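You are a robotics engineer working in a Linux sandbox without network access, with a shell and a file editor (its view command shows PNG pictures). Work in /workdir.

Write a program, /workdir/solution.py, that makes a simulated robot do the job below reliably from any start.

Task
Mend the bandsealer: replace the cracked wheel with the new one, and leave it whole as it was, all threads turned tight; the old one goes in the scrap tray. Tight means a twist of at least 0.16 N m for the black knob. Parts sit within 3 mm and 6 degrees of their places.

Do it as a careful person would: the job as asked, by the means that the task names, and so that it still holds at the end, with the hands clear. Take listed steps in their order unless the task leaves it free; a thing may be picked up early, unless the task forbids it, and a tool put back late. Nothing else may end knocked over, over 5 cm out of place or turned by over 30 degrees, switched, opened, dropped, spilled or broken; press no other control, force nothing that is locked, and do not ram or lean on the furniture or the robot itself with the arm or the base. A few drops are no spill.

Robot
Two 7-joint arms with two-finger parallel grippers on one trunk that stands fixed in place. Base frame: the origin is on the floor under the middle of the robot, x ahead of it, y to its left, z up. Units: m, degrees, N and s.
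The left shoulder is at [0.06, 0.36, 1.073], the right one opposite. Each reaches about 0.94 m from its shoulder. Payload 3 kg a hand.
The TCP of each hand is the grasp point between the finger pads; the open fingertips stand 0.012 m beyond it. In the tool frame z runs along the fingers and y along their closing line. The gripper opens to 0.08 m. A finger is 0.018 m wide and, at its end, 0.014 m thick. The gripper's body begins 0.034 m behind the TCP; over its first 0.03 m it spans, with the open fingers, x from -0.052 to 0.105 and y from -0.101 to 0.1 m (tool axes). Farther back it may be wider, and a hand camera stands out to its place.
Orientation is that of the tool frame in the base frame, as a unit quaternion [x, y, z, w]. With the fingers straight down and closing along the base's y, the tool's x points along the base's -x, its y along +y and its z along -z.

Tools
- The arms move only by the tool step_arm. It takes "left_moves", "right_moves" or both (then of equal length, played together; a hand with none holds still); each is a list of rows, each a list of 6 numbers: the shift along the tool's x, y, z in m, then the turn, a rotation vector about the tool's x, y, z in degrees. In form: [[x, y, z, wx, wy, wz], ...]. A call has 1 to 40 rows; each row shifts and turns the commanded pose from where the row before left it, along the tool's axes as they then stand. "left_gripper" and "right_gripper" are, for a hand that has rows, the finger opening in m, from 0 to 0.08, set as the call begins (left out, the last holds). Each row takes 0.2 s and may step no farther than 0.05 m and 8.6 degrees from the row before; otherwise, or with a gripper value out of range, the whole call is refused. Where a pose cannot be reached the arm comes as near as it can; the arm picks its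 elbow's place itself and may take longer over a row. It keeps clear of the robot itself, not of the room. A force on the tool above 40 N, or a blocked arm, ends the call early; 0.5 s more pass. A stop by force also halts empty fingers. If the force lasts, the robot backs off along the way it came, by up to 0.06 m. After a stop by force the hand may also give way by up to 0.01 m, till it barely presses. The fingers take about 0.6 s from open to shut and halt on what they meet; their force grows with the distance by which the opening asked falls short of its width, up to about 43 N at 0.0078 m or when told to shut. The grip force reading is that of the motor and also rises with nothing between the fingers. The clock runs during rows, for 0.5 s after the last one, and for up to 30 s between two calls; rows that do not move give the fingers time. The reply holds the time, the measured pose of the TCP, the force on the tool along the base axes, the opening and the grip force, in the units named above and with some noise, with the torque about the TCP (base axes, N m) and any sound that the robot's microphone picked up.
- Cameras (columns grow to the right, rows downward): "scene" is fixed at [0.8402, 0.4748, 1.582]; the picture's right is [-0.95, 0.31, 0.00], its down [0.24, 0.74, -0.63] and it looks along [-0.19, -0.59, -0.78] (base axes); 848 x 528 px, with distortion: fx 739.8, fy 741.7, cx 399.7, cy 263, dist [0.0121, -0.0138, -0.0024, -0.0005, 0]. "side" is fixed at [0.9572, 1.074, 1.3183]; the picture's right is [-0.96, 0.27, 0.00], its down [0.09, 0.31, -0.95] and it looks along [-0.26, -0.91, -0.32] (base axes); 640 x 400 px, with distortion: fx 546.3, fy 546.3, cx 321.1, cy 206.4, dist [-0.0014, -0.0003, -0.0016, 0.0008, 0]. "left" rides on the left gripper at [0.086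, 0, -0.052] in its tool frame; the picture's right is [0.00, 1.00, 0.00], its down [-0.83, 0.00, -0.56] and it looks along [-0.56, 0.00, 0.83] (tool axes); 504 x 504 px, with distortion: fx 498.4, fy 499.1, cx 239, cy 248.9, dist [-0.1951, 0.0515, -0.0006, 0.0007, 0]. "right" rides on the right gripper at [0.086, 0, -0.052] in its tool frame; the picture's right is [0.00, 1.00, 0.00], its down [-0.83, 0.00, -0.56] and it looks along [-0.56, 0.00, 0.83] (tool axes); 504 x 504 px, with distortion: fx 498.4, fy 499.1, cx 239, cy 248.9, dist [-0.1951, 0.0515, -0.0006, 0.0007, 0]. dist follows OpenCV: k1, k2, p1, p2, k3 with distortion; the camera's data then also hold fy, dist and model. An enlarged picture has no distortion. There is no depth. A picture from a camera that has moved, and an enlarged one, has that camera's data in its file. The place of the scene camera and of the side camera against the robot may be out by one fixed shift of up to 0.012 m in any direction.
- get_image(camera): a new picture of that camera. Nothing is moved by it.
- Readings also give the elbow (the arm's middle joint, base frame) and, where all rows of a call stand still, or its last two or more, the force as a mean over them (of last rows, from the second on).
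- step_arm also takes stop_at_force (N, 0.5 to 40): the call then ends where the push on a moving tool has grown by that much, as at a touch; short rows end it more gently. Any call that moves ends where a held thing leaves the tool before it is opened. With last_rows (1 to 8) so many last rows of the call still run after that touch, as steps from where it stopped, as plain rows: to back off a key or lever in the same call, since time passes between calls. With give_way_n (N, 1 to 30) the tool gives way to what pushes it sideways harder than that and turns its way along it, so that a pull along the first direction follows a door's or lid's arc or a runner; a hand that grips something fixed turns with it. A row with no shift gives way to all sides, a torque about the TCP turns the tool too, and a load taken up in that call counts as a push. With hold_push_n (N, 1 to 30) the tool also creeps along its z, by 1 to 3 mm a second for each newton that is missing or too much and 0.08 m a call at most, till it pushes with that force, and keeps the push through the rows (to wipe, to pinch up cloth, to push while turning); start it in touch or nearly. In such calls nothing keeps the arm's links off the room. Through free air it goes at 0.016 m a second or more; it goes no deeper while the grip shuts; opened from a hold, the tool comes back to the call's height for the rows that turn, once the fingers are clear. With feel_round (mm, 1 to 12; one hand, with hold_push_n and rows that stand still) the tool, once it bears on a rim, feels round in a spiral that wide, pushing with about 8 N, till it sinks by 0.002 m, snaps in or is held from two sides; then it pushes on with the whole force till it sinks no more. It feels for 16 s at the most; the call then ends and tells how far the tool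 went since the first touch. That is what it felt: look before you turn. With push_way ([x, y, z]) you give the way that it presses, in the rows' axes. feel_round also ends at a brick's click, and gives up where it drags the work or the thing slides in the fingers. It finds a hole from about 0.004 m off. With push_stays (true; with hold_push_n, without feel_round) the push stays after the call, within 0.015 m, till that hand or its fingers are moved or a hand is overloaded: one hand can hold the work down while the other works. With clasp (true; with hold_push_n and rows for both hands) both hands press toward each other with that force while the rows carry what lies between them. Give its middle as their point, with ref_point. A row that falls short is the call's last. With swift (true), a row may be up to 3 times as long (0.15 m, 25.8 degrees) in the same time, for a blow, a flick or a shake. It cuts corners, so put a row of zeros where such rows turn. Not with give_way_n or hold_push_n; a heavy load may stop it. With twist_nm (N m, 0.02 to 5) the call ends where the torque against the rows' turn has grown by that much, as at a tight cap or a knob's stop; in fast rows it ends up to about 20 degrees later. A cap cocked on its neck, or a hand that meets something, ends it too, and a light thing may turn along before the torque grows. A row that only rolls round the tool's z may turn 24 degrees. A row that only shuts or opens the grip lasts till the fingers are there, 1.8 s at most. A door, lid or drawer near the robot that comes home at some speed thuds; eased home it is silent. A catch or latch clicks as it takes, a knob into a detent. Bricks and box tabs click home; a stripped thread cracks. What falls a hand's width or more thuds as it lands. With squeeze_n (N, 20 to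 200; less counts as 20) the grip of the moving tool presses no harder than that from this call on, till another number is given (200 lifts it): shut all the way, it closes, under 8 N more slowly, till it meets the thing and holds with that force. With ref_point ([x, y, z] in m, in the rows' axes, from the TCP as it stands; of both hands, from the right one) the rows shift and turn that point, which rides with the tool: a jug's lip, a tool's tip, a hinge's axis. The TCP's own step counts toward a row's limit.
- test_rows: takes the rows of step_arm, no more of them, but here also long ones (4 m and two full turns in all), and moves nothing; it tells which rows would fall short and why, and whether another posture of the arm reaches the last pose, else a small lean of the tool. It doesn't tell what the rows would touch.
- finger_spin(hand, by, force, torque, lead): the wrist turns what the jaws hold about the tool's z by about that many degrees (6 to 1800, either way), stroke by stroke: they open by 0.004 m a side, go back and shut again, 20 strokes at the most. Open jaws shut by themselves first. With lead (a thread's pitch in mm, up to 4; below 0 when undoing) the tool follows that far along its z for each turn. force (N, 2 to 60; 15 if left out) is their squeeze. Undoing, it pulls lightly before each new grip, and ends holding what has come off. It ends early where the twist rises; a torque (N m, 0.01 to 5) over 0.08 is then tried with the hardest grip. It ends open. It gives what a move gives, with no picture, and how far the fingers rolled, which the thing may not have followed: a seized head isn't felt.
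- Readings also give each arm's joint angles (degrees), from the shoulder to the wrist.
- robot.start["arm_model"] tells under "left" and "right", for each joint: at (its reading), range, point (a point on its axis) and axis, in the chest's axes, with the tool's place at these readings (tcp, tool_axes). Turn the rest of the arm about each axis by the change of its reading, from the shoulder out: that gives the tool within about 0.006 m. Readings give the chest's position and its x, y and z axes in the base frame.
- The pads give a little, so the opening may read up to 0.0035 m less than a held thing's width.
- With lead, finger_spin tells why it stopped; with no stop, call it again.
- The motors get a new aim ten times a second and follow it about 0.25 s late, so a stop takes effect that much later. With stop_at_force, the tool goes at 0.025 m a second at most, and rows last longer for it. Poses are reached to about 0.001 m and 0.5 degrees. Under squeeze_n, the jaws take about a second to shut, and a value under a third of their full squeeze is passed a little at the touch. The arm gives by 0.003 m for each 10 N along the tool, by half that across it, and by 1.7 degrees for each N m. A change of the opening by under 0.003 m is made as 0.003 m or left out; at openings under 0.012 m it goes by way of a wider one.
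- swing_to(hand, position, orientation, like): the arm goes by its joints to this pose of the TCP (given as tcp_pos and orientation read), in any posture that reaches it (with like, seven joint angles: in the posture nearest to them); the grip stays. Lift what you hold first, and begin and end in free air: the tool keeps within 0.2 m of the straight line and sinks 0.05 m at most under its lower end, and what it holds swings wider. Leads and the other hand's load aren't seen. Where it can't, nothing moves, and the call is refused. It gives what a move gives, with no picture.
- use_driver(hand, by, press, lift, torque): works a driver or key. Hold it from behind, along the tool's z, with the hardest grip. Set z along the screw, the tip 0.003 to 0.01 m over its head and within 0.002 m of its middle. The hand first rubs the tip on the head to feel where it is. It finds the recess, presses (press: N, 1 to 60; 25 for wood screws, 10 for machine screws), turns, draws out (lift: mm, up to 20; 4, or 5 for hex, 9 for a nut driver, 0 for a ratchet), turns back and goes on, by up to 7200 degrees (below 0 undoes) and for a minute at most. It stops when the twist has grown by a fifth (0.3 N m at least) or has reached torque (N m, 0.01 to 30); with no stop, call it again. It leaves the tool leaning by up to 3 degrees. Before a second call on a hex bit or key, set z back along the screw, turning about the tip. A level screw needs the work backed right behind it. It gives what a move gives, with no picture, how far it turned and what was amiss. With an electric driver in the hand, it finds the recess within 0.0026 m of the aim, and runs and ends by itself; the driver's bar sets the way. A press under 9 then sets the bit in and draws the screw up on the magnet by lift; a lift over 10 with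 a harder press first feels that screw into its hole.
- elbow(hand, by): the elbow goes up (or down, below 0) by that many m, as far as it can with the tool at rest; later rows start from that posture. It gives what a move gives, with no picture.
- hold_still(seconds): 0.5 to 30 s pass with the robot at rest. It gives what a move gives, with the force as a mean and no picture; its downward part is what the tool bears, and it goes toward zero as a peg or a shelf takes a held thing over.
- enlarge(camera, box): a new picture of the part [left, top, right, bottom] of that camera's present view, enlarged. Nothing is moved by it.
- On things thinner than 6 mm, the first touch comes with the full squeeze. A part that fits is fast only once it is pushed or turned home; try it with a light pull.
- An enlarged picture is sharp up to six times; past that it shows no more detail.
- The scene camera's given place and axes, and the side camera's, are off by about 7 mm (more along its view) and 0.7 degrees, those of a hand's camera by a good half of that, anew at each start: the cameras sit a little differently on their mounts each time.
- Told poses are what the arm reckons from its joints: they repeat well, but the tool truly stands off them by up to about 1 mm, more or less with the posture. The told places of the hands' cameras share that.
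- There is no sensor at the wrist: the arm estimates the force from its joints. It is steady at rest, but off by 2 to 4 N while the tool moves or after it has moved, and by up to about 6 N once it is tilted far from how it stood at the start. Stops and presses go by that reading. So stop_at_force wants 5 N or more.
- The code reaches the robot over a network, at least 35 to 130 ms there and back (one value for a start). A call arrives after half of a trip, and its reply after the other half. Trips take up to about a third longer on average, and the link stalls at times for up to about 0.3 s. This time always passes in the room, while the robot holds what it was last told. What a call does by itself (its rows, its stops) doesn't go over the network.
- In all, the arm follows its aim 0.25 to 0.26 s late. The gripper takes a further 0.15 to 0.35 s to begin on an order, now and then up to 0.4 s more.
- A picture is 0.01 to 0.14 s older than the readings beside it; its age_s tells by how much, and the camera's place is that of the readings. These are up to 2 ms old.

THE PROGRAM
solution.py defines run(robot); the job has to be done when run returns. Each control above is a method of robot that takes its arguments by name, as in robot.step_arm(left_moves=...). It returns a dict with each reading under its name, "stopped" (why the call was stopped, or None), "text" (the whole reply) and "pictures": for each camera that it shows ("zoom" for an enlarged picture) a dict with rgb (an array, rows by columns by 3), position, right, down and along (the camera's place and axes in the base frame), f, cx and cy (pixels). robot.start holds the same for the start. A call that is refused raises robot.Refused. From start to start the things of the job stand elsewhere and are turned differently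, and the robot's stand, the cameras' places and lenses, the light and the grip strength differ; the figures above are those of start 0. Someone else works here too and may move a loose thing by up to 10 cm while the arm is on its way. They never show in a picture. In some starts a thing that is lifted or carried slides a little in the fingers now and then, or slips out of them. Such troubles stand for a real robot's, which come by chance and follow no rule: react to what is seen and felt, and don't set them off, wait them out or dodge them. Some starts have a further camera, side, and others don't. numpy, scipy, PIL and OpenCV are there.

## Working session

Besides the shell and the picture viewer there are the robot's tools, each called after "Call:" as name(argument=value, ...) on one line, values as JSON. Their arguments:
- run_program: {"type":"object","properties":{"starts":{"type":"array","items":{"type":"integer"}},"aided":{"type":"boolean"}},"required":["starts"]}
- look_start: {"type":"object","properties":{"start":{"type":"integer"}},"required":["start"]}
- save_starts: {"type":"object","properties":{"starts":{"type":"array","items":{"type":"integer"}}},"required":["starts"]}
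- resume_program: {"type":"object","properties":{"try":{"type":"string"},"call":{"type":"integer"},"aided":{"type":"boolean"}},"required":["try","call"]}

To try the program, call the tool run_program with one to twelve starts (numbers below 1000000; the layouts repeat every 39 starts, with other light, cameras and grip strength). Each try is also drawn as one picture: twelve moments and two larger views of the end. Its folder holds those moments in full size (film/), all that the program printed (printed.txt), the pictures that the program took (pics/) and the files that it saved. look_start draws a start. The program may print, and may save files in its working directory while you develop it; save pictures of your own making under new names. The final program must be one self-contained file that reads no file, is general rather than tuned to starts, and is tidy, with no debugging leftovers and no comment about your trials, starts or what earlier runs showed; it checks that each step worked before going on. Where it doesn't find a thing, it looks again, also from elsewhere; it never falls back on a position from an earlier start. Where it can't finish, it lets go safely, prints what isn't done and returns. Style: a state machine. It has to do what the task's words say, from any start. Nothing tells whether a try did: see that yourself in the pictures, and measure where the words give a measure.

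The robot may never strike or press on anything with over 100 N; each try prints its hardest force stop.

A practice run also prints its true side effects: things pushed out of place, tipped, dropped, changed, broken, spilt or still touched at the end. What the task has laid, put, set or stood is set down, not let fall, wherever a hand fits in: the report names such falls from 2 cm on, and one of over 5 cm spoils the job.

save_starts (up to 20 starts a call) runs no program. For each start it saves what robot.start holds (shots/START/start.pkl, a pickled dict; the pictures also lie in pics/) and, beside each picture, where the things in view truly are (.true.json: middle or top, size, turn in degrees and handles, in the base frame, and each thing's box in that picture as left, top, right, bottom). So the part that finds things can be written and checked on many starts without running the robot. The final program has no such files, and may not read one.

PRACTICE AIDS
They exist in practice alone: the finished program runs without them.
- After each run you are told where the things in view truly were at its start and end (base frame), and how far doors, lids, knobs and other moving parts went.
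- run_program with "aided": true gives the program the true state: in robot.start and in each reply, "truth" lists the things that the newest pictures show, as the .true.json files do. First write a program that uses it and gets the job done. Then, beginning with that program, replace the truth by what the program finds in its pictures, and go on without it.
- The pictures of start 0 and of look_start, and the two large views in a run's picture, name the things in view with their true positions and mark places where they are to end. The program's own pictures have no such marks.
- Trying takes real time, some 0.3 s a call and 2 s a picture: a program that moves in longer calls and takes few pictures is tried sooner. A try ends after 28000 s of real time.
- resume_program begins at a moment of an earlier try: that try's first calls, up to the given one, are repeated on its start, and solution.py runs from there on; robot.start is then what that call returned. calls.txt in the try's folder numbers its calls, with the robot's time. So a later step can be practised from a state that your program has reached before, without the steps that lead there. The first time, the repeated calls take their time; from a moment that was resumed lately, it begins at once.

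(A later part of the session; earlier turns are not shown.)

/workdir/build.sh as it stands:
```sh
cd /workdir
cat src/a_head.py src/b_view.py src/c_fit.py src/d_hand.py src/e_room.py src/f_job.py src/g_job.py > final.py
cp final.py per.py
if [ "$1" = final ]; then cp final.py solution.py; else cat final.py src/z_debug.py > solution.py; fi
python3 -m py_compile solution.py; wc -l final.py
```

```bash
            cost += np.linalg.norm(tools[:, :3, 3] - hand.tool[:3, 3], axis=1) / 0.1
            if not np.isfinite(cost.min()):
                break
            goal = tools[cost.argmin()] @ hand.held
            self.travel(raised(tools[cost.argmin()], height))
            if self.gauge():
                return goal
        raise Setback(f"the {part.name} cannot be put down as it is held")

    def put(self, goal):
        """Let the held part down to a pose, feeling for what is under it, and leave it there."""
        hand = self.hand
        tool = goal @ inverse(hand.held)
        if hand.tool[2, 3] > tool[2, 3] + 0.03:
            hand.go(raised(tool, 0.035))
            hand.move(raised(tool, 0.006), 0.005, TOUCH)
        if hand.tool[2, 3] > tool[2, 3] + 0.014:
            raise Setback(f"something is in the {hand.part.name}'s way")
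        if hand.move(raised(tool, -0.015), 0.002, TOUCH):
            raise Setback(f"there is nothing under the {hand.part.name}")
        self.release()

    def slip_over(self, goal, mouth):
        """Lower the held part over the stud to a pose; the close fit begins at the height mouth above that."""
        hand = self.hand
        tool = goal @ inverse(hand.held)
        clear = self.sealer[2, 3] + STUD_TOP - goal[2, 3] + hand.part.height + 0.004
        for height in sorted({clear, mouth + 0.004}, reverse=True):
            hand.go(raised(tool, height), 0.003, TOUCH)
            hand.settle(raised(tool, height), 0.0005)
        hand.move(raised(tool, -0.002), 0.002, TOUCH)
        if hand.tool[2, 3] > tool[2, 3] + 0.003:
            down = (hand.tool[:3, :3].T @ -UP).tolist()
            hand.step([STILL] * 2, hold_push_n=12, feel_round=3, push_way=down)
        if hand.tool[2, 3] > tool[2, 3] + 0.003:
            raise Setback(f"the {hand.part.name} does not go down over the shaft")

    def release(self):
        """Open the fingers, draw back and look where the part stands."""
        hand, part = self.hand, self.hand.part
        part.pose, hand.part = part.flat(hand.tool @ hand.held), None
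        hand.open(2 * part.radius + LEAVE_PLAY)
        hand.go(backed(hand.tool), 0.015)
        self.refine(part)
E
python3 - <<'E'
from ed import *
sub('a_head.py','from functools import cached_property','from functools import cached_property, partial')
sub('a_head.py','LEVEL = 5.0','FAINT, FAIR, GOOD = 0.15, 0.3, 0.55  # ratings of a part\'s fit to a picture\nLEVEL = 5.0')
sub('b_view.py','def spot_sealer(view, plan, z):','def spot_sealer(view, plan):')
sub('b_view.py','    colours, found = view.colours, []','    colours, found, z = view.colours, [], USUAL_BENCH - BENCH_Z')
sub('b_view.py','''def spot_tray(view, plan, bench):
    """The best (score, pose) for the tray; what the hand or its load hides counts neither way."""''','''def spot_tray(view, plan, bench, least=0.6):
    """The best candidate (score, pose) for the tray, if any; what the hand or a wheel hides counts neither way."""''')
sub('b_view.py','    best = (0.0, None)\n','    found = []\n')
sub('b_view.py','''        for value, point in plan.peaks(score, bench, best[0], 1):
            best = (value, yawed(yaw, point))
    return best''','''        found += [(value, yawed(yaw, point)) for value, point in plan.peaks(score, bench, least, 1)]
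    return sorted(found, key=lambda item: -item[0])[:1]''')
sub('c_fit.py','''    def lose(self, near):''','''    def note(self, place):
        self.pose = place if tilt_of(place) > LEVEL else levelled(place)

    def lose(self, near):''')
sub('e_room.py','''        posts = SEALER_POSTS + [(apply(self.to_sealer, part.pose[:3, 3]), part.radius) for part in parts]
''','''        posts = list(SEALER_POSTS)
        for part in parts:
            middle, rims = (apply(self.to_sealer, p) for p in (part.middle(part.pose), apply(part.pose, part.rims)))
            posts.append((np.append(middle[:2], rims[:, 2].max()), np.linalg.norm((rims - middle)[:, :2], axis=1).max()))
''')
sub('c_fit.py','circle(self.radius - 0.001, z, 24)','circle(self.radius - 0.0005, z, 24)')
sub('d_hand.py','apply(self.held, self.part.foot)','apply(self.held, self.part.foot), apply(self.held, self.part.rims)')
sub('g_job.py','''        self.find_sealer()
''','''        for self.hand in self.hands:
            self.park()
        self.find_sealer()
''')
sub('g_job.py','''sealer_outline, [0.005] * 3 + [0.3, 0.3, 2])''','''sealer_outline, [0.005] * 3 + [0.3, 0.3, 2],
                                   (0.004, 0.002, 0.001, 0.0005, 0.0005))''')
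fn('g_job.py','unscrew','''
    def unscrew(self):
        if self.on_shaft(self.find(self.knob)):
            self.look_at_knob()
            self.seat = self.seat or self.knob.pose[2, 3]
            self.take_knob_off()
        return State.PARK_KNOB
''')
sub('g_job.py','''        berth = Berth([self.sealer @ pose(KNOB_REST + KNOB_H * UP)])
''','''        if not self.hand.part and self.on_shaft(self.find(self.knob)):
            return State.UNSCREW
        berth = Berth([self.sealer @ pose(KNOB_REST + KNOB_H * UP)])
''')
sub('g_job.py','''        if apart(self.find(self.knob), berth.places[0])[0] > 0.01:''','''        if apart(self.find(self.knob), berth.places[0])[0] > 0.012:''')
fn('g_job.py','start_knob','''
    def start_knob(self):
        if self.hand.part or not self.on_shaft(self.find(self.knob)):
            berth = Berth([raised(self.shaft, KNOB_H + THREAD_LENGTH)], lean=4)
            self.take(self.knob, berth)
            self.slip_over(self.carry(berth, 0.02), STUD_TOP - THREAD_LENGTH)
            self.knob.pose, self.hand.part = levelled(self.hand.tool @ self.hand.held), None
            self.spin(360, torque=TIGHT)
        return State.TIGHTEN
''')
fn('g_job.py','tighten','''
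    def tighten(self):
        if not self.on_shaft(self.find(self.knob)):
            return State.START_KNOB
        self.look_at_knob()
        for _ in range(7):
            before = self.knob.pose[2, 3]
            self.reach_knob()
            tight = "torque asked" in self.spin(720, torque=TIGHT)
            self.look_at_knob()
            seated = self.knob.pose[2, 3] < self.seat + 0.0015
            if tight and seated:
                return State.CHECK
            if not seated and (tight or self.knob.pose[2, 3] > before - 0.0008):
                print("The knob has not taken its thread; it is started anew.")
                self.take_knob_off()
                return State.START_KNOB
        raise Setback("it does not come tight")
''')
fn('g_job.py','check','''
    def check(self):
        """The wheel and the knob were measured on the shaft; the scrap is looked at once more."""
        self.refine(self.old, self.find_tray())
        if not self.in_tray(self.find(self.old)):
            return State.SCRAP_OLD
        self.park()
        print("The new wheel is on, the knob is tight, and the cracked wheel lies in the scrap tray.")
        return State.END
''')
fn('g_job.py','align_knob','')
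fn('g_job.py','reach_knob','''
    def look_at_knob(self):
        """Measure the knob from just above it."""
        self.use(self.fitter)
        self.hand.open(2 * KNOB_R + TAKE_PLAY)
        self.travel(self.over_shaft(self.knob.pose[2, 3] - self.sealer[2, 3] + 0.035))
        self.refine(self.knob)
        if self.knob.pose is None or not self.on_shaft(self.knob.pose):
            raise Setback("the knob is not on its stud")

    def reach_knob(self):
        self.hand.go(pose(self.knob.pose[:3, 3] - self.knob.depth * UP, self.over_shaft(0)[:3, :3]), 0.005, TOUCH)

    def take_knob_off(self):
        for _ in range(6):
            self.reach_knob()
            self.spin(-720)
            if self.hand.opening < 2 * KNOB_R + 0.003:
                self.lift(self.knob)
                return
            self.look_at_knob()
        raise Setback("the knob does not come off its thread")
''')
fn('g_job.py','in_tray','''
    def in_tray(self, place):
        x, y, z = apply(inverse(self.tray), self.old.middle(place))
        return (np.abs([x, y]) < TRAY_HALF - WHEEL_H / 2).all() and z < TRAY_H + 0.005
''')
fn('g_job.py','carry_to_tray','''
    def carry_to_tray(self):
        """Bring the held wheel over the tray, following the tray if it has been moved."""
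        for _ in range(4):
            goal, expected = self.carry(self.tray_berth(), 0.1), self.tray
            seen = spot_tray(self.hand.view(), Plan(expected[:2, 3], 0.2), self.bench)
            if seen:
                self.tray = seen[0][1]
            else:
                self.find_tray()
            if seen and apart(self.tray, expected)[0] < 0.008 and abs(wrap(yaw_of(inverse(expected) @ self.tray), 180)) < 10:
                return goal
        raise Setback("the tray does not stay in one place")
''')
# debug layer
sub('z_debug.py','''        top = np.array(t["centre"]) + UP * part.height / 2
        e = "err %s yaw %.1f truetilt %s" % (((r[0][:3, 3] - top) * 1000)''','''        e = "err %s yaw %.1f truetilt %s" % (((part.middle(r[0]) - t["centre"]) * 1000)''')
sub('z_debug.py','''def spot_tray(view, plan, bench):
    r = _st(view, plan, bench); t = _TR.get("scrap tray")
    _log("   tray %.2f" % r[0], r[1] is not None and (r[1][:2, 3].round(3), round(float(yaw_of(r[1])))), t and (t["centre"], t["yaw"] % 180))
    return r''','''def spot_tray(*a, **k):
    R = _st(*a, **k); t = _TR.get("scrap tray"); r = R[0] if R else (0, None)
    _log("   tray %.2f" % r[0], r[1] is not None and (r[1][:2, 3].round(3), round(float(yaw_of(r[1])))), t and (t["centre"], t["yaw"] % 180))
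    return R''')
sub('z_debug.py','np.degrees(np.arcsin(tool[2, 0])) * -1','np.degrees(np.arctan2(-tool[2, 0], -tool[2, 2]))')
s=open('dev.py').read().replace('45, 0.005','45, False, 0.003').replace('"brown", wheel_outline, WHEEL_R, WHEEL_H, 90,','"brown", wheel_outline, WHEEL_R, WHEEL_H, 90, False,').replace('"red", wheel_outline, WHEEL_R, WHEEL_H, 90,','"red", wheel_outline, WHEEL_R, WHEEL_H, 90, True,');open('dev.py','w').write(s)
s=open('t20.py').read().replace('for r,x in F[:3]','for x,r in F[:2]');open('t20.py','w').write(s)
s=open('t18b.py').read().replace('r[5]<.6','r[5]<.45');open('t18b.py','w').write(s)
E
sh build.sh; export OMP_NUM_THREADS=1; (python3 t18.py 016 0 & python3 t18.py 016 1; wait); python3 t18b.py;  (python3 t13.py 0 3 5 7 10 11 14 20 > o0 & python3 t13.py 23 26 27 30 31 34 38 > o1; wait); cat o0 o1
```

```text
1435 final.py
knob 0 0.115 72 share [0.25 0.35 0.52] mean [-0.01  0.11  0.96 -0.05  0.05 -0.62] sd [0.51 1.04 1.6  0.64 0.56 3.21] t 0.49
knob 0 0.2 65 share [0.33 0.44 0.67] mean [-0.21  0.46  1.35  0.35 -0.21 -0.04] sd [0.44 0.7  0.65 0.43 0.32 0.94] t 0.50
knob 1 0.115 42 share [0.4  0.48 0.74] mean [-0.4   0.7   1.39  0.52 -0.35  0.07] sd [0.79 1.64 0.96 0.74 0.54 0.4 ] t 0.52
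cracked wheel 0 0.115 11 share [0.64 0.68 0.79] mean [ 0.17  0.03  0.68 -0.03  0.11  0.05] sd [0.37 0.31 0.34 0.36 0.24 0.41] t 0.70
cracked wheel 0 0.2 22 share [0.54 0.56 0.71] mean [ 0.23  0.06  0.37  0.08 -0.09 -0.05] sd [0.45 0.6  0.37 0.39 0.2  0.36] t 0.59
cracked wheel 1 0.115 22 share [0.65 0.65 0.75] mean [ 0.23  0.26  0.63 -0.12  0.14  0.09] sd [0.57 0.65 0.4  0.39 0.24 0.4 ] t 0.87
new wheel 0 0.115 12 share [0.47 0.54 0.85] mean [-0.11  0.13  0.71  0.   -0.11  0.1 ] sd [0.54 0.4  0.35 0.23 0.52 0.46] t 0.62
new wheel 0 0.2 33 share [0.35 0.73 0.89] mean [-0.06  0.02  0.48 -0.05  0.01  0.24] sd [0.63 0.57 0.61 0.21 0.19 1.17] t 0.56
new wheel 1 0.115 13 share [0.34 0.49 0.84] mean [-0.06 -0.05  0.69 -0.16 -0.23  0.02] sd [0.4  0.5  0.55 0.33 0.51 0.55] t 0.62
016_start10 146 knob False 0.11 0.41 [0.84 0.35 1.41 0.36 0.89 0.05]
016_start10 163 knob True 0.11 0.78 [-4.47  3.03  3.58 -1.36  1.28  0.29]
016_start20 36 knob False 0.16 0.38 [ 1.15 -0.56 -1.5  -0.35  0.05 -7.16]
016_start20 42 knob False 0.10 0.40 [ 0.42 -0.08  0.73 -0.16  0.49 -0.26]
016_start20 45 knob False 0.10 0.34 [ 0.52 -0.15  1.52 -0.06  0.44 -0.14]
016_start20 48 knob False 0.10 0.41 [ 0.3  -0.12  0.45 -0.22  0.66 -0.08]
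016_start20 98 new wheel True 0.11 0.34 [-0.58  0.11  0.03 -0.25  0.26 -0.91]
016_start26 37 knob False 0.17 0.61 [-0.68  0.12  2.83  0.89 -0.37  0.26]
016_start38 57 knob False 0.18 0.60 [-0.62  2.25  0.89  1.08  0.    0.57]
016_start38 66 knob False 0.10 0.46 [ 0.29  0.62  0.99 -1.02 -0.19  3.03]
016_start38 79 knob False 0.14 0.44 [0.73 0.15 1.39 0.47 0.05 0.23]
016_start38 142 knob False 0.10 0.25 [  0.16  -5.32 -11.9   -0.05   0.03 -12.66]
016_start38 160 knob False 0.18 0.65 [-0.61  2.32  0.69 -0.34 -0.94  0.16]
016_start38 166 knob False 0.10 0.43 [ -0.64   1.54   1.15   0.03   0.02 -20.11]
016_start38 176 knob False 0.10 0.36 [ -0.12   2.93   0.78   0.18   0.45 -11.95]
016_start38 180 knob True 0.10 0.40 [ 0.18 -1.11 -0.27  0.44 -0.03  0.63]
016_start38 182 knob True 0.10 0.55 [-1.18  6.19  3.92  2.32  0.3   0.22]
016_start38 184 knob True 0.10 0.54 [-1.2   6.26  3.93  2.06  1.06  0.53]
016_start38 188 knob True 0.11 0.58 [-1.01  5.7   4.32  1.9  -0.04  0.91]
016_start5 54 knob False 0.11 0.43 [-0.13 -0.78  1.19 -0.88  0.42  0.1 ]
016_start14 36 knob False 0.17 0.58 [-0.08  0.42  3.06  1.07 -0.23  0.06]
016_start14 108 knob False 0.10 0.42 [-0.31 -0.02  1.43  0.86 -0.38  0.09]
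016_start14 118 knob False 0.10 0.37 [ 0.57 -0.63  1.16 -0.97  0.92  0.43]
016_start14 121 knob False 0.10 0.36 [ 0.43 -0.39  1.66 -0.94  1.1  -0.54]
016_start14 124 knob False 0.10 0.37 [ 2.12 -1.72  2.37 -1.13 -1.01  1.  ]
016_start23 115 knob False 0.11 0.41 [ 0.28 -0.56  0.97 -0.26  0.82  0.41]
016_start23 118 knob False 0.11 0.39 [ 0.24 -0.64  1.4  -0.17  1.    0.47]
016_start23 121 knob False 0.11 0.39 [ 0.11 -0.5   1.04 -0.61  0.64  0.63]
016_start27 36 knob False 0.16 0.42 [-0.42  1.37  2.22  0.08 -0.25 -0.3 ]
016_start27 45 knob False 0.10 0.35 [-0.14  0.17  1.73 -0.66  0.32 -0.83]
016_start27 48 knob False 0.10 0.39 [-0.2   0.14  1.19 -0.53  0.1  -0.67]
016_start27 86 new wheel False 0.14 0.35 [ 0.65  0.44  0.56  0.25 -0.2  -0.31]
016_start27 156 knob False 0.12 0.33 [-0.21  1.18  1.58  0.09 -0.31 -0.13]
016_start34 42 knob False 0.10 0.42 [ 0.31  0.59  0.47 -0.53  0.23  0.2 ]
016_start34 45 knob False 0.10 0.38 [ 0.24  0.37  0.62 -0.22  0.66 -0.18]
016_start34 86 new wheel False 0.15 0.84 [-1.3  -0.41  2.08  0.08 -0.13  4.33]
016_start34 90 new wheel False 0.15 0.86 [-1.12 -0.46  1.68  0.08 -0.08  3.34]
016_start7 43 knob False 0.10 0.32 [ 1.35 -3.63  3.08  0.68 -0.01 -6.44]
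016_start7 147 knob False 0.10 0.43 [ 0.1  -0.15  1.18 -0.64  0.69  0.36]
016_start7 150 knob False 0.10 0.44 [ 0.16 -0.46  0.65 -0.7   0.71  0.  ]
 0 l | cra l y 120 l -5 gap 11 st 0.0 | new l y  94 l -5 gap 18 st 0.0 | kno l y  60 l -0 gap 12 st 1.6 11s
 3 r | cra r y 120 l 10 gap 11 st 0.3 | new r y -79 l -0 gap 18 st 0.1 | kno r y-140 l -0 gap 12 st 0.0 6s
 5 l | cra l y 120 l -0 gap 11 st 0.0 | new l y  -9 l -5 gap 10 st 0.6 | kno l y  60 l -0 gap 12 st 0.0 10s
 7 l | cra l y 120 l -0 gap 11 st 0.0 | new l y 113 l-30 gap 18 st 1.7 ->rest [-0.22 -0.05 -0.07] | new l y  30 l -0 gap 20 st 0.0 | kno l y  60 l -0 gap 12 st 0.0 21s
10 l | cra l y 120 l -5 gap 11 st 0.0 | new l y -37 l 40 gap 18 st 2.9 ->rest [ 0.06 -0.   -0.01] | new l y  -0 l -0 gap 18 st 0.0 | kno l y  60 l -0 gap 12 st 0.0 14s
11 l | cra l y 120 l -0 gap 11 st 0.0 | new l y  -5 l 20 gap 24 st 2.3 | kno l y  60 l -0 gap 12 st 0.0 13s
14 l | cra l y 120 l -0 gap 11 st 0.0 | new l y  91 l-20 gap 12 st 0.0 | kno l y  60 l -0 gap 12 st 0.0 12s
20 r | cra r y 120 l 10 gap 11 st 0.0 | new l y  63 l-20 gap 24 st 0.1 ->rest [-0.16 -0.1  -0.07] | new r y-150 l  5 gap 19 st 0.0 | kno r y 160 l -0 gap 12 st 0.1 17s
23 l | cra l y 120 l -0 gap 11 st 0.0 | new l y -29 l 20 gap 24 st 2.3 | kno l y  60 l -0 gap 12 st 0.0 13s
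26 l | cra l y 120 l 10 gap 11 st 0.0 | new l y 130 l-30 gap 18 st 2.4 ->rest [-0.22 -0.05 -0.07] | new l y  30 l -0 gap 20 st 0.0 | kno l y  60 l -0 gap 12 st 0.0 15s
27 r | cra r y 120 l -0 gap 11 st 0.3 | new r y 174 l -0 gap 12 st 2.3 ->rest [ 0.06 -0.   -0.01] | new r y -60 l -0 gap 13 st 0.0 | kno r y-130 l -0 gap 12 st 0.0 14s
30 l | cra l y 120 l -0 gap 11 st 0.0 | new l y 102 l-30 gap 18 st 1.9 ->rest [-0.22 -0.05 -0.07] | new l y  30 l -0 gap 20 st 0.0 | kno l y  60 l -0 gap 12 st 0.0 18s
31 l | cra l y 120 l  5 gap 11 st 0.0 | new r y -94 l -5 gap  8 st 2.5 ->rest [ 0.06 -0.   -0.01] | new l y  -0 l -0 gap 18 st 0.0 | kno l y  60 l -0 gap 12 st 0.0 19s
34 r | cra r y 120 l  5 gap 11 st 0.0 | new l y  82 l -5 gap 30 st 0.0 ->rest [-0.16 -0.1  -0.07] | new r y-150 l  5 gap 19 st 0.0 | kno r y 160 l -0 gap 12 st 0.1 18s
38 r | cra r y 120 l 10 gap 11 st 0.3 | new r y-114 l 10 gap 22 st 0.1 | kno r y-140 l -0 gap 12 st 0.0 5s
```

```bash
cd /workdir && ls && wc -l src/*.py && sh build.sh && wc -l solution.py
```

```text
__pycache__
build.sh
cal1.py
cal2.py
cal2t.py
cal3.py
cal4.py
col.py
d26.npy
d26t.npy
dev.py
ed.py
final.py
geo.py
lg.sh
lib0.py
m.py
mon.sh
mon.txt
mont.py
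o0
o1
per.py
pics
r0.pkl
r1.pkl
runs
s.py
shots
solution.py
src
src_v1
src_v2
start0
summ.py
t1.py
t10.py
t11.py
t12.py
t13.py
t14.py
t15.py
t16.py
t17.py
t18.py
t18b.py
t19.py
t2.py
t20.py
t21.py
t3.py
t4.py
t5.py
t6.py
t7.py
t8.py
t9.py
tab.py
v
  147 src/a_head.py
  186 src/b_view.py
  273 src/c_fit.py
  126 src/d_hand.py
   98 src/e_room.py
  382 src/f_job.py
  223 src/g_job.py
   25 src/x_collect.py
   19 src/x_shape.py
   17 src/x_twist.py
   70 src/z_debug.py
 1566 total
1435 final.py
1505 solution.py
```

```bash
cd /workdir && cat src/a_head.py src/b_view.py
```

```text
"""Mend the band sealer: swap its cracked pressure wheel for the new one.

The job is a state machine (class Job). Parts are spotted by colour and then measured by fitting
their outlines in the hand cameras' pictures. What stands around is mapped by stereo, and each
grip is chosen for reach and clearance. Lengths are in m, angles in degrees, forces in N.
A pose is a 4x4 matrix; a part's pose lies at the middle of its top face.
"""
from collections import Counter
from dataclasses import dataclass
from enum import Enum
from functools import cached_property, partial
from itertools import product
from typing import Callable

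import cv2
import numpy as np
from scipy.ndimage import gaussian_filter1d, map_coordinates
from scipy.optimize import least_squares
from scipy.spatial.transform import Rotation, Slerp

UP = np.array([0.0, 0.0, 1.0])

# The parts.
WHEEL_R, WHEEL_H, HUB_R, HUB_H, HOLE_HALF = 0.026, 0.024, 0.016, 0.001, 0.0063
KNOB_R, KNOB_H, KNOB_LOBE, KNOB_CHAMFER, BORE_R = 0.0148, 0.020, 0.0006, 0.0011, 0.0041
TRAY_HALF, TRAY_H, TRAY_WALL = np.array([0.055, 0.065]), 0.03, 0.004
THREAD_PITCH = 1.25  # mm
THREAD_LENGTH = 0.008  # the knob takes its thread this far above its seat
TIGHT = 0.35  # N m, with a margin over the 0.16 that the job asks

# The sealer's frame: on the shaft, level with the seated wheel's top; y points to the drive wheel.
DECK_Z, BENCH_Z, STUD_TOP = -0.030, -0.096, 0.013
DRIVE_WHEEL, DRIVE_WHEEL_R = np.array([0.0, 0.0539, -0.001]), 0.0259
PULLEYS, PULLEY_R = np.array([[x, y, -0.0072] for x in (-0.0656, -0.1373) for y in (0.0126, 0.0406)]), 0.0114
HEATERS = np.array([[x, y, -0.010] for x in (-0.09, -0.11) for y in (0.013, 0.041)])
BARE_DECK = np.array([[x, y, DECK_Z] for x in (-0.08, -0.12) for y in (-0.025, 0.085)])
DECK_BOX = (-0.153, 0.088, -0.038, 0.102, DECK_Z)  # x from, x to, y from, y to, top
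SEALER_BOXES = [DECK_BOX, (-0.15, -0.052, -0.001, 0.054, -0.006), (0.043, 0.067, -0.05, -0.038, -0.045),
                (-0.175, 0.11, 0.018, 0.046, -0.088)]
SEALER_POSTS = [(DRIVE_WHEEL, DRIVE_WHEEL_R), (DRIVE_WHEEL + 0.006 * UP, 0.005), (STUD_TOP * UP, 0.008)]
KNOB_REST = np.array([0.064, 0.078, DECK_Z])
RESTS = np.array([KNOB_REST, [0.056, -0.004, DECK_Z], [0.058, 0.012, DECK_Z], [-0.22, -0.05, BENCH_Z],
                  *([x, -0.1, BENCH_Z] for x in (-0.16, -0.08, 0.0))])  # on the deck, and on the bench before it

# The robot. The camera mount's columns are the picture's right, down and along, and its place.
CAMERA_MOUNT = np.array([[0, -0.8264, -0.563, 0.086], [1, 0, 0, 0], [0, -0.563, 0.8264, -0.052], [0, 0, 0, 1]])
WRIST_BACK, WRIST_ASIDE, ARM_R = 0.207, 0.088, 0.062  # from the TCP to the wrist's middle, and the links' radius
HAND_BOXES = [(-0.022, 0.022, -0.103, 0.103, -0.05, -0.034), (-0.031, 0.031, -0.103, 0.103, -0.11, -0.05),
              (-0.053, -0.03, -0.017, 0.017, -0.085, -0.046), (0.07, 0.111, -0.015, 0.015, -0.09, -0.049)]
FINGER_TAPER = ([-0.034, -0.022, 0.012], [0.027, 0.027, 0.014])  # places along the tool, and thickness there
FRONT = np.array([0.42, 0.0])  # the free space before the robot, from which a hand looks around
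USUAL_BENCH = 0.74  # the height at which the search begins; the real one is measured
HIGH, LOW = 0.36, 0.18  # the TCP's heights over the bench to look around, and to look closer
HOVER = 0.06  # how far the TCP stands off a part to measure it
TAKE_PLAY, LEAVE_PLAY = 0.015, 0.008  # the fingers stand so much wider than a part to take it, and to leave it
TOUCH, PULL, SQUEEZE = 8.0, 25.0, 40.0
STILL = [0.0] * 6
FAINT, FAIR, GOOD = 0.15, 0.3, 0.55  # ratings of a part's fit to a picture
LEVEL = 5.0  # a part that is measured to tilt by less stands flat
TRIES = 5  # of each step of the job


# ------------------------------------------------------------------------------------------ poses

def pose(position, rotation=np.eye(3)):
    matrix = np.eye(4)
    matrix[:3, :3], matrix[:3, 3] = rotation, position
    return matrix


def turn(axis, angle):
    return Rotation.from_euler(axis, angle, degrees=True).as_matrix()


def yawed(angle, position=(0, 0, 0)):
    return pose(position, turn("z", angle))


def nudge(matrix, x):
    """The pose shifted by x[:3] and turned by the rotation vector x[3:], along its own axes."""
    return matrix @ pose(x[:3], Rotation.from_rotvec(x[3:], degrees=True).as_matrix())


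def raised(matrix, height):
    return pose(height * UP) @ matrix


def backed(tool, distance=HOVER):
    return tool @ pose(-distance * UP)


def apply(matrix, points):
    return np.asarray(points) @ matrix[:3, :3].T + matrix[:3, 3]


def inverse(matrix):
    return np.linalg.inv(matrix)


def unit(vectors):
    return vectors / np.linalg.norm(vectors, axis=-1, keepdims=True)


def yaw_of(matrix):
    """Heading of a pose, read from its y axis, which stays level when a tool leans."""
    return np.degrees(np.arctan2(-matrix[..., 0, 1], matrix[..., 1, 1]))


def tilt_of(matrix):
    return np.degrees(np.arccos(np.clip(matrix[..., 2, 2], -1, 1)))


def lean_of(tool):
    return 180 - tilt_of(tool)


def levelled(matrix):
    return yawed(yaw_of(matrix), matrix[:3, 3])


def wrap(angle, period=360.0):
    return (angle + period / 2) % period - period / 2


def tool_pose(position, yaw, lean=0.0):
    """Fingers down, the camera facing along yaw; a positive lean tips the fingers that way too."""
    return pose(position, turn("z", yaw) @ turn("y", 180 - lean))


def apart(a, b):
    """Distance and angle between two poses."""
    angle = Rotation.from_matrix(a[:3, :3].T @ b[:3, :3]).magnitude()
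    return np.linalg.norm(a[:3, 3] - b[:3, 3]), np.degrees(angle)


# Grips on a round part: a row for each hold and lean, a column for each yaw. The plain rows come first;
# the others hold the part off its middle or by its brim, which serves only to get it out of a tight spot.
LEANS, YAWS = (-5, 5, *range(-70, 71, 10)), range(0, 360, 10)
HOLDS = [(ahead, 0, higher) for higher in (0, 0.004) for ahead in (0, 0.006, -0.006)]
GRIPS = np.array([[yawed(yaw) @ tool_pose(hold, 0, lean) for yaw in YAWS] for hold in HOLDS for lean in LEANS])
GRIP_COSTS = np.array([[2 * np.count_nonzero(hold)] for hold in HOLDS for _ in LEANS])
PLAIN_ROWS, ALL_ROWS = np.arange(len(LEANS)), np.arange(len(GRIPS))

# The ways in which a dropped part may lie, and the angles from which a part settles flat when let go.
TOPPLES = [turn("z", yaw) @ turn("y", tilt) @ turn("z", -yaw)
           for tilt, step in ((20, 45), (42, 30), (66, 22.5), (90, 15)) for yaw in np.arange(0, 360 - 180 * (tilt == 90), step)]
TIPS = (0, 15, -15, 30, -30)


# --------------------------------------------------------------------------------------- pictures

class View:
    """A picture with its camera. For a hand camera, tool and opening tell where the fingers are."""

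    def __init__(self, picture, camera=None, tool=None, opening=None):
        axes = np.stack([picture["right"], picture["down"], picture["along"]], 1)
        self.told = pose(picture["position"], axes)
        self.camera = self.told if camera is None else camera
        self.tool, self.opening = tool, opening
        self.rgb = np.asarray(picture["rgb"], np.float32)
        self.size = np.array(self.rgb.shape[1::-1])
        self.focal = np.array([picture["f"], picture.get("fy", picture["f"])])
        self.middle = np.array([picture["cx"], picture["cy"]])
        self.dist = np.array(picture.get("dist", np.zeros(5)), float)

    def pixels(self, local):
        """Pixels of points given in the camera's own frame."""
        depth = np.maximum(local[..., 2], 1e-3)
        x, y = np.clip(local[..., 0] / depth, -2, 2), np.clip(local[..., 1] / depth, -2, 2)
        k1, k2, p1, p2, k3 = self.dist
        r2 = x * x + y * y
        gain = 1 + r2 * (k1 + r2 * (k2 + r2 * k3))
        bent = [x * gain + 2 * p1 * x * y + p2 * (r2 + 2 * x * x), y * gain + p1 * (r2 + 2 * y * y) + 2 * p2 * x * y]
        return np.stack(bent, -1) * self.focal + self.middle

    def project(self, points):
        return self.pixels(apply(inverse(self.camera), points))

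    def sights(self, uv):
        """The lines of sight of pixels in the camera's own frame, at a depth of 1."""
        lens = np.array([[self.focal[0], 0, self.middle[0]], [0, self.focal[1], self.middle[1]], [0, 0, 1]])
        xy = cv2.undistortPoints(uv.reshape(-1, 1, 2), lens, self.dist).reshape(uv.shape)
        return np.concatenate([xy, np.ones_like(xy[..., :1])], -1)

    @staticmethod
    def sample(image, uv, outside=0.0):
        """Values of an image at a 2-D array of pixels."""
        image, uv = np.asarray(image, np.float32), uv.astype(np.float32)
        return cv2.remap(image, uv, None, cv2.INTER_LINEAR, borderValue=outside)

    def read(self, image, points):
        """Values of an image at a 2-D array of points; 0 outside the picture."""
        return self.sample(image, self.project(points))

    @cached_property
    def balanced(self):
        """The picture scaled so that its pale surfaces are a neutral 1."""
        sample = self.rgb[::4, ::4].reshape(-1, 3)
        high = sample.max(1)
        pale = sample[(high - sample.min(1) < 0.3 * high) & (high < 250)]
        if len(pale) < 100:
            return self.rgb / max(high.mean(), 1.0)
        return self.rgb / np.median(pale[pale.max(1) >= np.percentile(pale.max(1), 40)], 0)

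    @cached_property
    def light(self):
        return self.balanced.mean(2)

    @cached_property
    def shade(self):
        return np.log(self.light + 0.05)

    @cached_property
    def colourless(self):
        """Falls with the red, brown or yellow in a pixel, whatever its brightness."""
        red, blue = self.balanced[..., 0], self.balanced[..., 2]
        return (blue - red) / (blue + red + 0.1)

    @cached_property
    def clear(self):
        """Mask of the pixels that the hand's own fingers do not cover."""
        mask = np.ones(self.rgb.shape[:2], np.uint8)
        if self.tool is not None:
            for side in (-1, 1):
                corners = [[x, side * (self.opening / 2 + y), z] for x in (-0.011, 0.011)
                           for y, z in ((-0.001, 0.013), (0.016, 0.013), (-0.001, -0.03), (0.03, -0.02))]
                hull = cv2.convexHull(self.project(apply(self.tool, corners)).astype(np.int32))
                cv2.fillConvexPoly(mask, hull, 0)
        return mask > 0

    @cached_property
    def detail(self):
        """Edges of brightness and of hue at an even contrast, and as a third layer the clear mask."""
        logs = np.log(self.balanced + 0.1)
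        layers = np.dstack([logs.mean(2), 2 * (logs[..., 0] - logs[..., 1])])
        band = cv2.GaussianBlur(layers, (0, 0), 1.2) - cv2.GaussianBlur(layers, (0, 0), 4)
        band /= np.sqrt(cv2.GaussianBlur((band ** 2).sum(2), (0, 0), 4) + 0.005 ** 2)[..., None]
        return np.dstack([band, cv2.erode(self.clear.astype(np.uint8), np.ones((13, 13)))]).astype(np.float32)

    @cached_property
    def colours(self):
        hue, sat, value = cv2.split(cv2.cvtColor(cv2.GaussianBlur(self.balanced, (0, 0), 0.7), cv2.COLOR_RGB2HSV))
        hue = wrap(hue)
        masks = {"red": (hue > -15) & (hue < 14) & (sat > 0.4) & (value > 0.3),
                 "brown": (hue > 14) & (hue < 33) & (sat > 0.28) & (value > 0.2) & (value < 1.0),
                 "yellow": (hue > 36) & (hue < 62) & (sat > 0.38) & (value > 0.3),
                 "pale": (sat < 0.25) & (value > 0.7),
                 "dark": (sat < 0.3) & (value < 0.62) | (value < 0.2)}
        return {name: mask & self.clear for name, mask in masks.items()}


class Plan:
    """A square grid of places around a point, onto which pictures are laid as if seen from above."""

    def __init__(self, middle, half, cell=0.002):
        self.cell = cell
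        steps = np.arange(-half, half + cell / 2, cell)
        self.xy = np.stack(np.meshgrid(middle[0] + steps, middle[1] + steps), -1)

    def at(self, z):
        return np.dstack([self.xy, np.full(self.xy.shape[:2], z)])

    def offsets(self, reach):
        steps = np.arange(-round(reach / self.cell), round(reach / self.cell) + 1) * self.cell
        return np.meshgrid(steps, steps)

    def ring_mean(self, image, inner, outer):
        radius = np.hypot(*self.offsets(outer))
        kernel = ((radius >= inner) & (radius <= outer)).astype(np.float32)
        return cv2.filter2D(image, -1, kernel / kernel.sum(), borderType=cv2.BORDER_CONSTANT)

    def peaks(self, score, z, least, count=4):
        """The best separate places of a score map, as (score, point)."""
        score, found = score.copy(), []
        while len(found) < count and score.max() >= least:
            index = np.unravel_index(score.argmax(), score.shape)
            found.append((float(score[index]), np.append(self.xy[index], z)))
            score[np.linalg.norm(self.xy - self.xy[index], axis=2) < 0.025] = -np.inf
        return found


def spot_sealer(view, plan):
    """Candidates (score, pose) for the sealer: a brown wheel with the drive wheel and heaters by it."""
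    colours, found, z = view.colours, [], USUAL_BENCH - BENCH_Z
    yaws = np.arange(-180, 180, 2.0)
    metal = np.vstack([circle(0.014, 0, 4) + DRIVE_WHEEL, PULLEYS, BARE_DECK])
    brown = plan.ring_mean(view.read(colours["brown"], plan.at(z - 0.006)), 0.017, 0.025)
    for share, point in plan.peaks(brown, z, 0.3):
        frames = [yawed(yaw, point) for yaw in yaws]
        yellow = view.read(colours["yellow"], np.array([apply(f, HEATERS) for f in frames])).mean(1)
        pale = view.read(colours["pale"], np.array([apply(f, metal) for f in frames])).mean(1)
        score = share * gaussian_filter1d(yellow * pale ** 2, 2, mode="wrap")
        found.append((score.max(), frames[score.argmax()]))
    return [item for item in found if item[0] > 0.1]


def spot_tray(view, plan, bench, least=0.6):
    """The best candidate (score, pose) for the tray, if any; what the hand or a wheel hides counts neither way."""
    votes = np.where(view.colours["yellow"], 1.0, -1.0) * (view.clear & ~view.colours["brown"])
    solid = np.minimum(view.read(votes, plan.at(bench + 0.003)), view.read(votes, plan.at(bench + TRAY_H - 0.002)))
    solid = cv2.morphologyEx(solid, cv2.MORPH_CLOSE, (np.hypot(*plan.offsets(WHEEL_R)) <= WHEEL_R).astype(np.uint8))
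    x, y = plan.offsets(0.09)
    found = []
    for yaw in np.arange(0, 180, 3.0):
        c, s = np.cos(np.radians(yaw)), np.sin(np.radians(yaw))
        kernel = ((abs(c * x + s * y) < TRAY_HALF[0]) & (abs(c * y - s * x) < TRAY_HALF[1])).astype(np.float32)
        score = cv2.filter2D(solid, -1, kernel / kernel.sum(), borderType=cv2.BORDER_CONSTANT)
        found += [(value, yawed(yaw, point)) for value, point in plan.peaks(score, bench, least, 1)]
    return sorted(found, key=lambda item: -item[0])[:1]


def stereo_points(views):
    """Points on the edges that several views, taken a few cm apart, agree on (a plane sweep)."""
    first, step = views[0], 0.07
    rays = first.sights(np.dstack(np.meshgrid(*(np.arange(0.0, n, 2) for n in first.size))))
    wanted, nearness = first.detail[::2, ::2], np.arange(0.7, 7.5, step)
    costs = np.zeros((len(nearness), *rays.shape[:2]), np.float32)
    for view in views[1:]:
        offset = inverse(view.told) @ first.told
        turned = rays @ offset[:3, :3].T
        for cost, near in zip(costs, nearness):
            seen = view.sample(view.detail, view.pixels(turned + near * offset[:3, 3]))
            mismatch = np.where(seen[..., 2] > 0.99, ((seen - wanted)[..., :2] ** 2).sum(2), 1)
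            cost += cv2.blur(mismatch, (5, 5)) / (len(views) - 1)
    best = np.clip(costs.argmin(0), 1, len(nearness) - 2)
    before, at, after = (np.take_along_axis(costs, best[None] + i, 0)[0] for i in (-1, 0, 1))
    for aside in range(-3, 4):
        np.put_along_axis(costs, np.clip(best[None] + aside, 0, len(nearness) - 1), np.inf, 0)
    rival = costs.min(0)
    sure = np.where((at < 0.4 * rival) & (rival > 0.25) & (wanted[..., 2] > 0), best, -99).astype(np.int16)
    sure = cv2.filterSpeckles(sure, -99, 25, 1)[0] >= 0
    near = nearness[best] + step * np.clip(0.5 * (before - after) / (before - 2 * at + after + 1e-9), -0.5, 0.5)
    return apply(first.camera, (rays / near[..., None])[sure])
```

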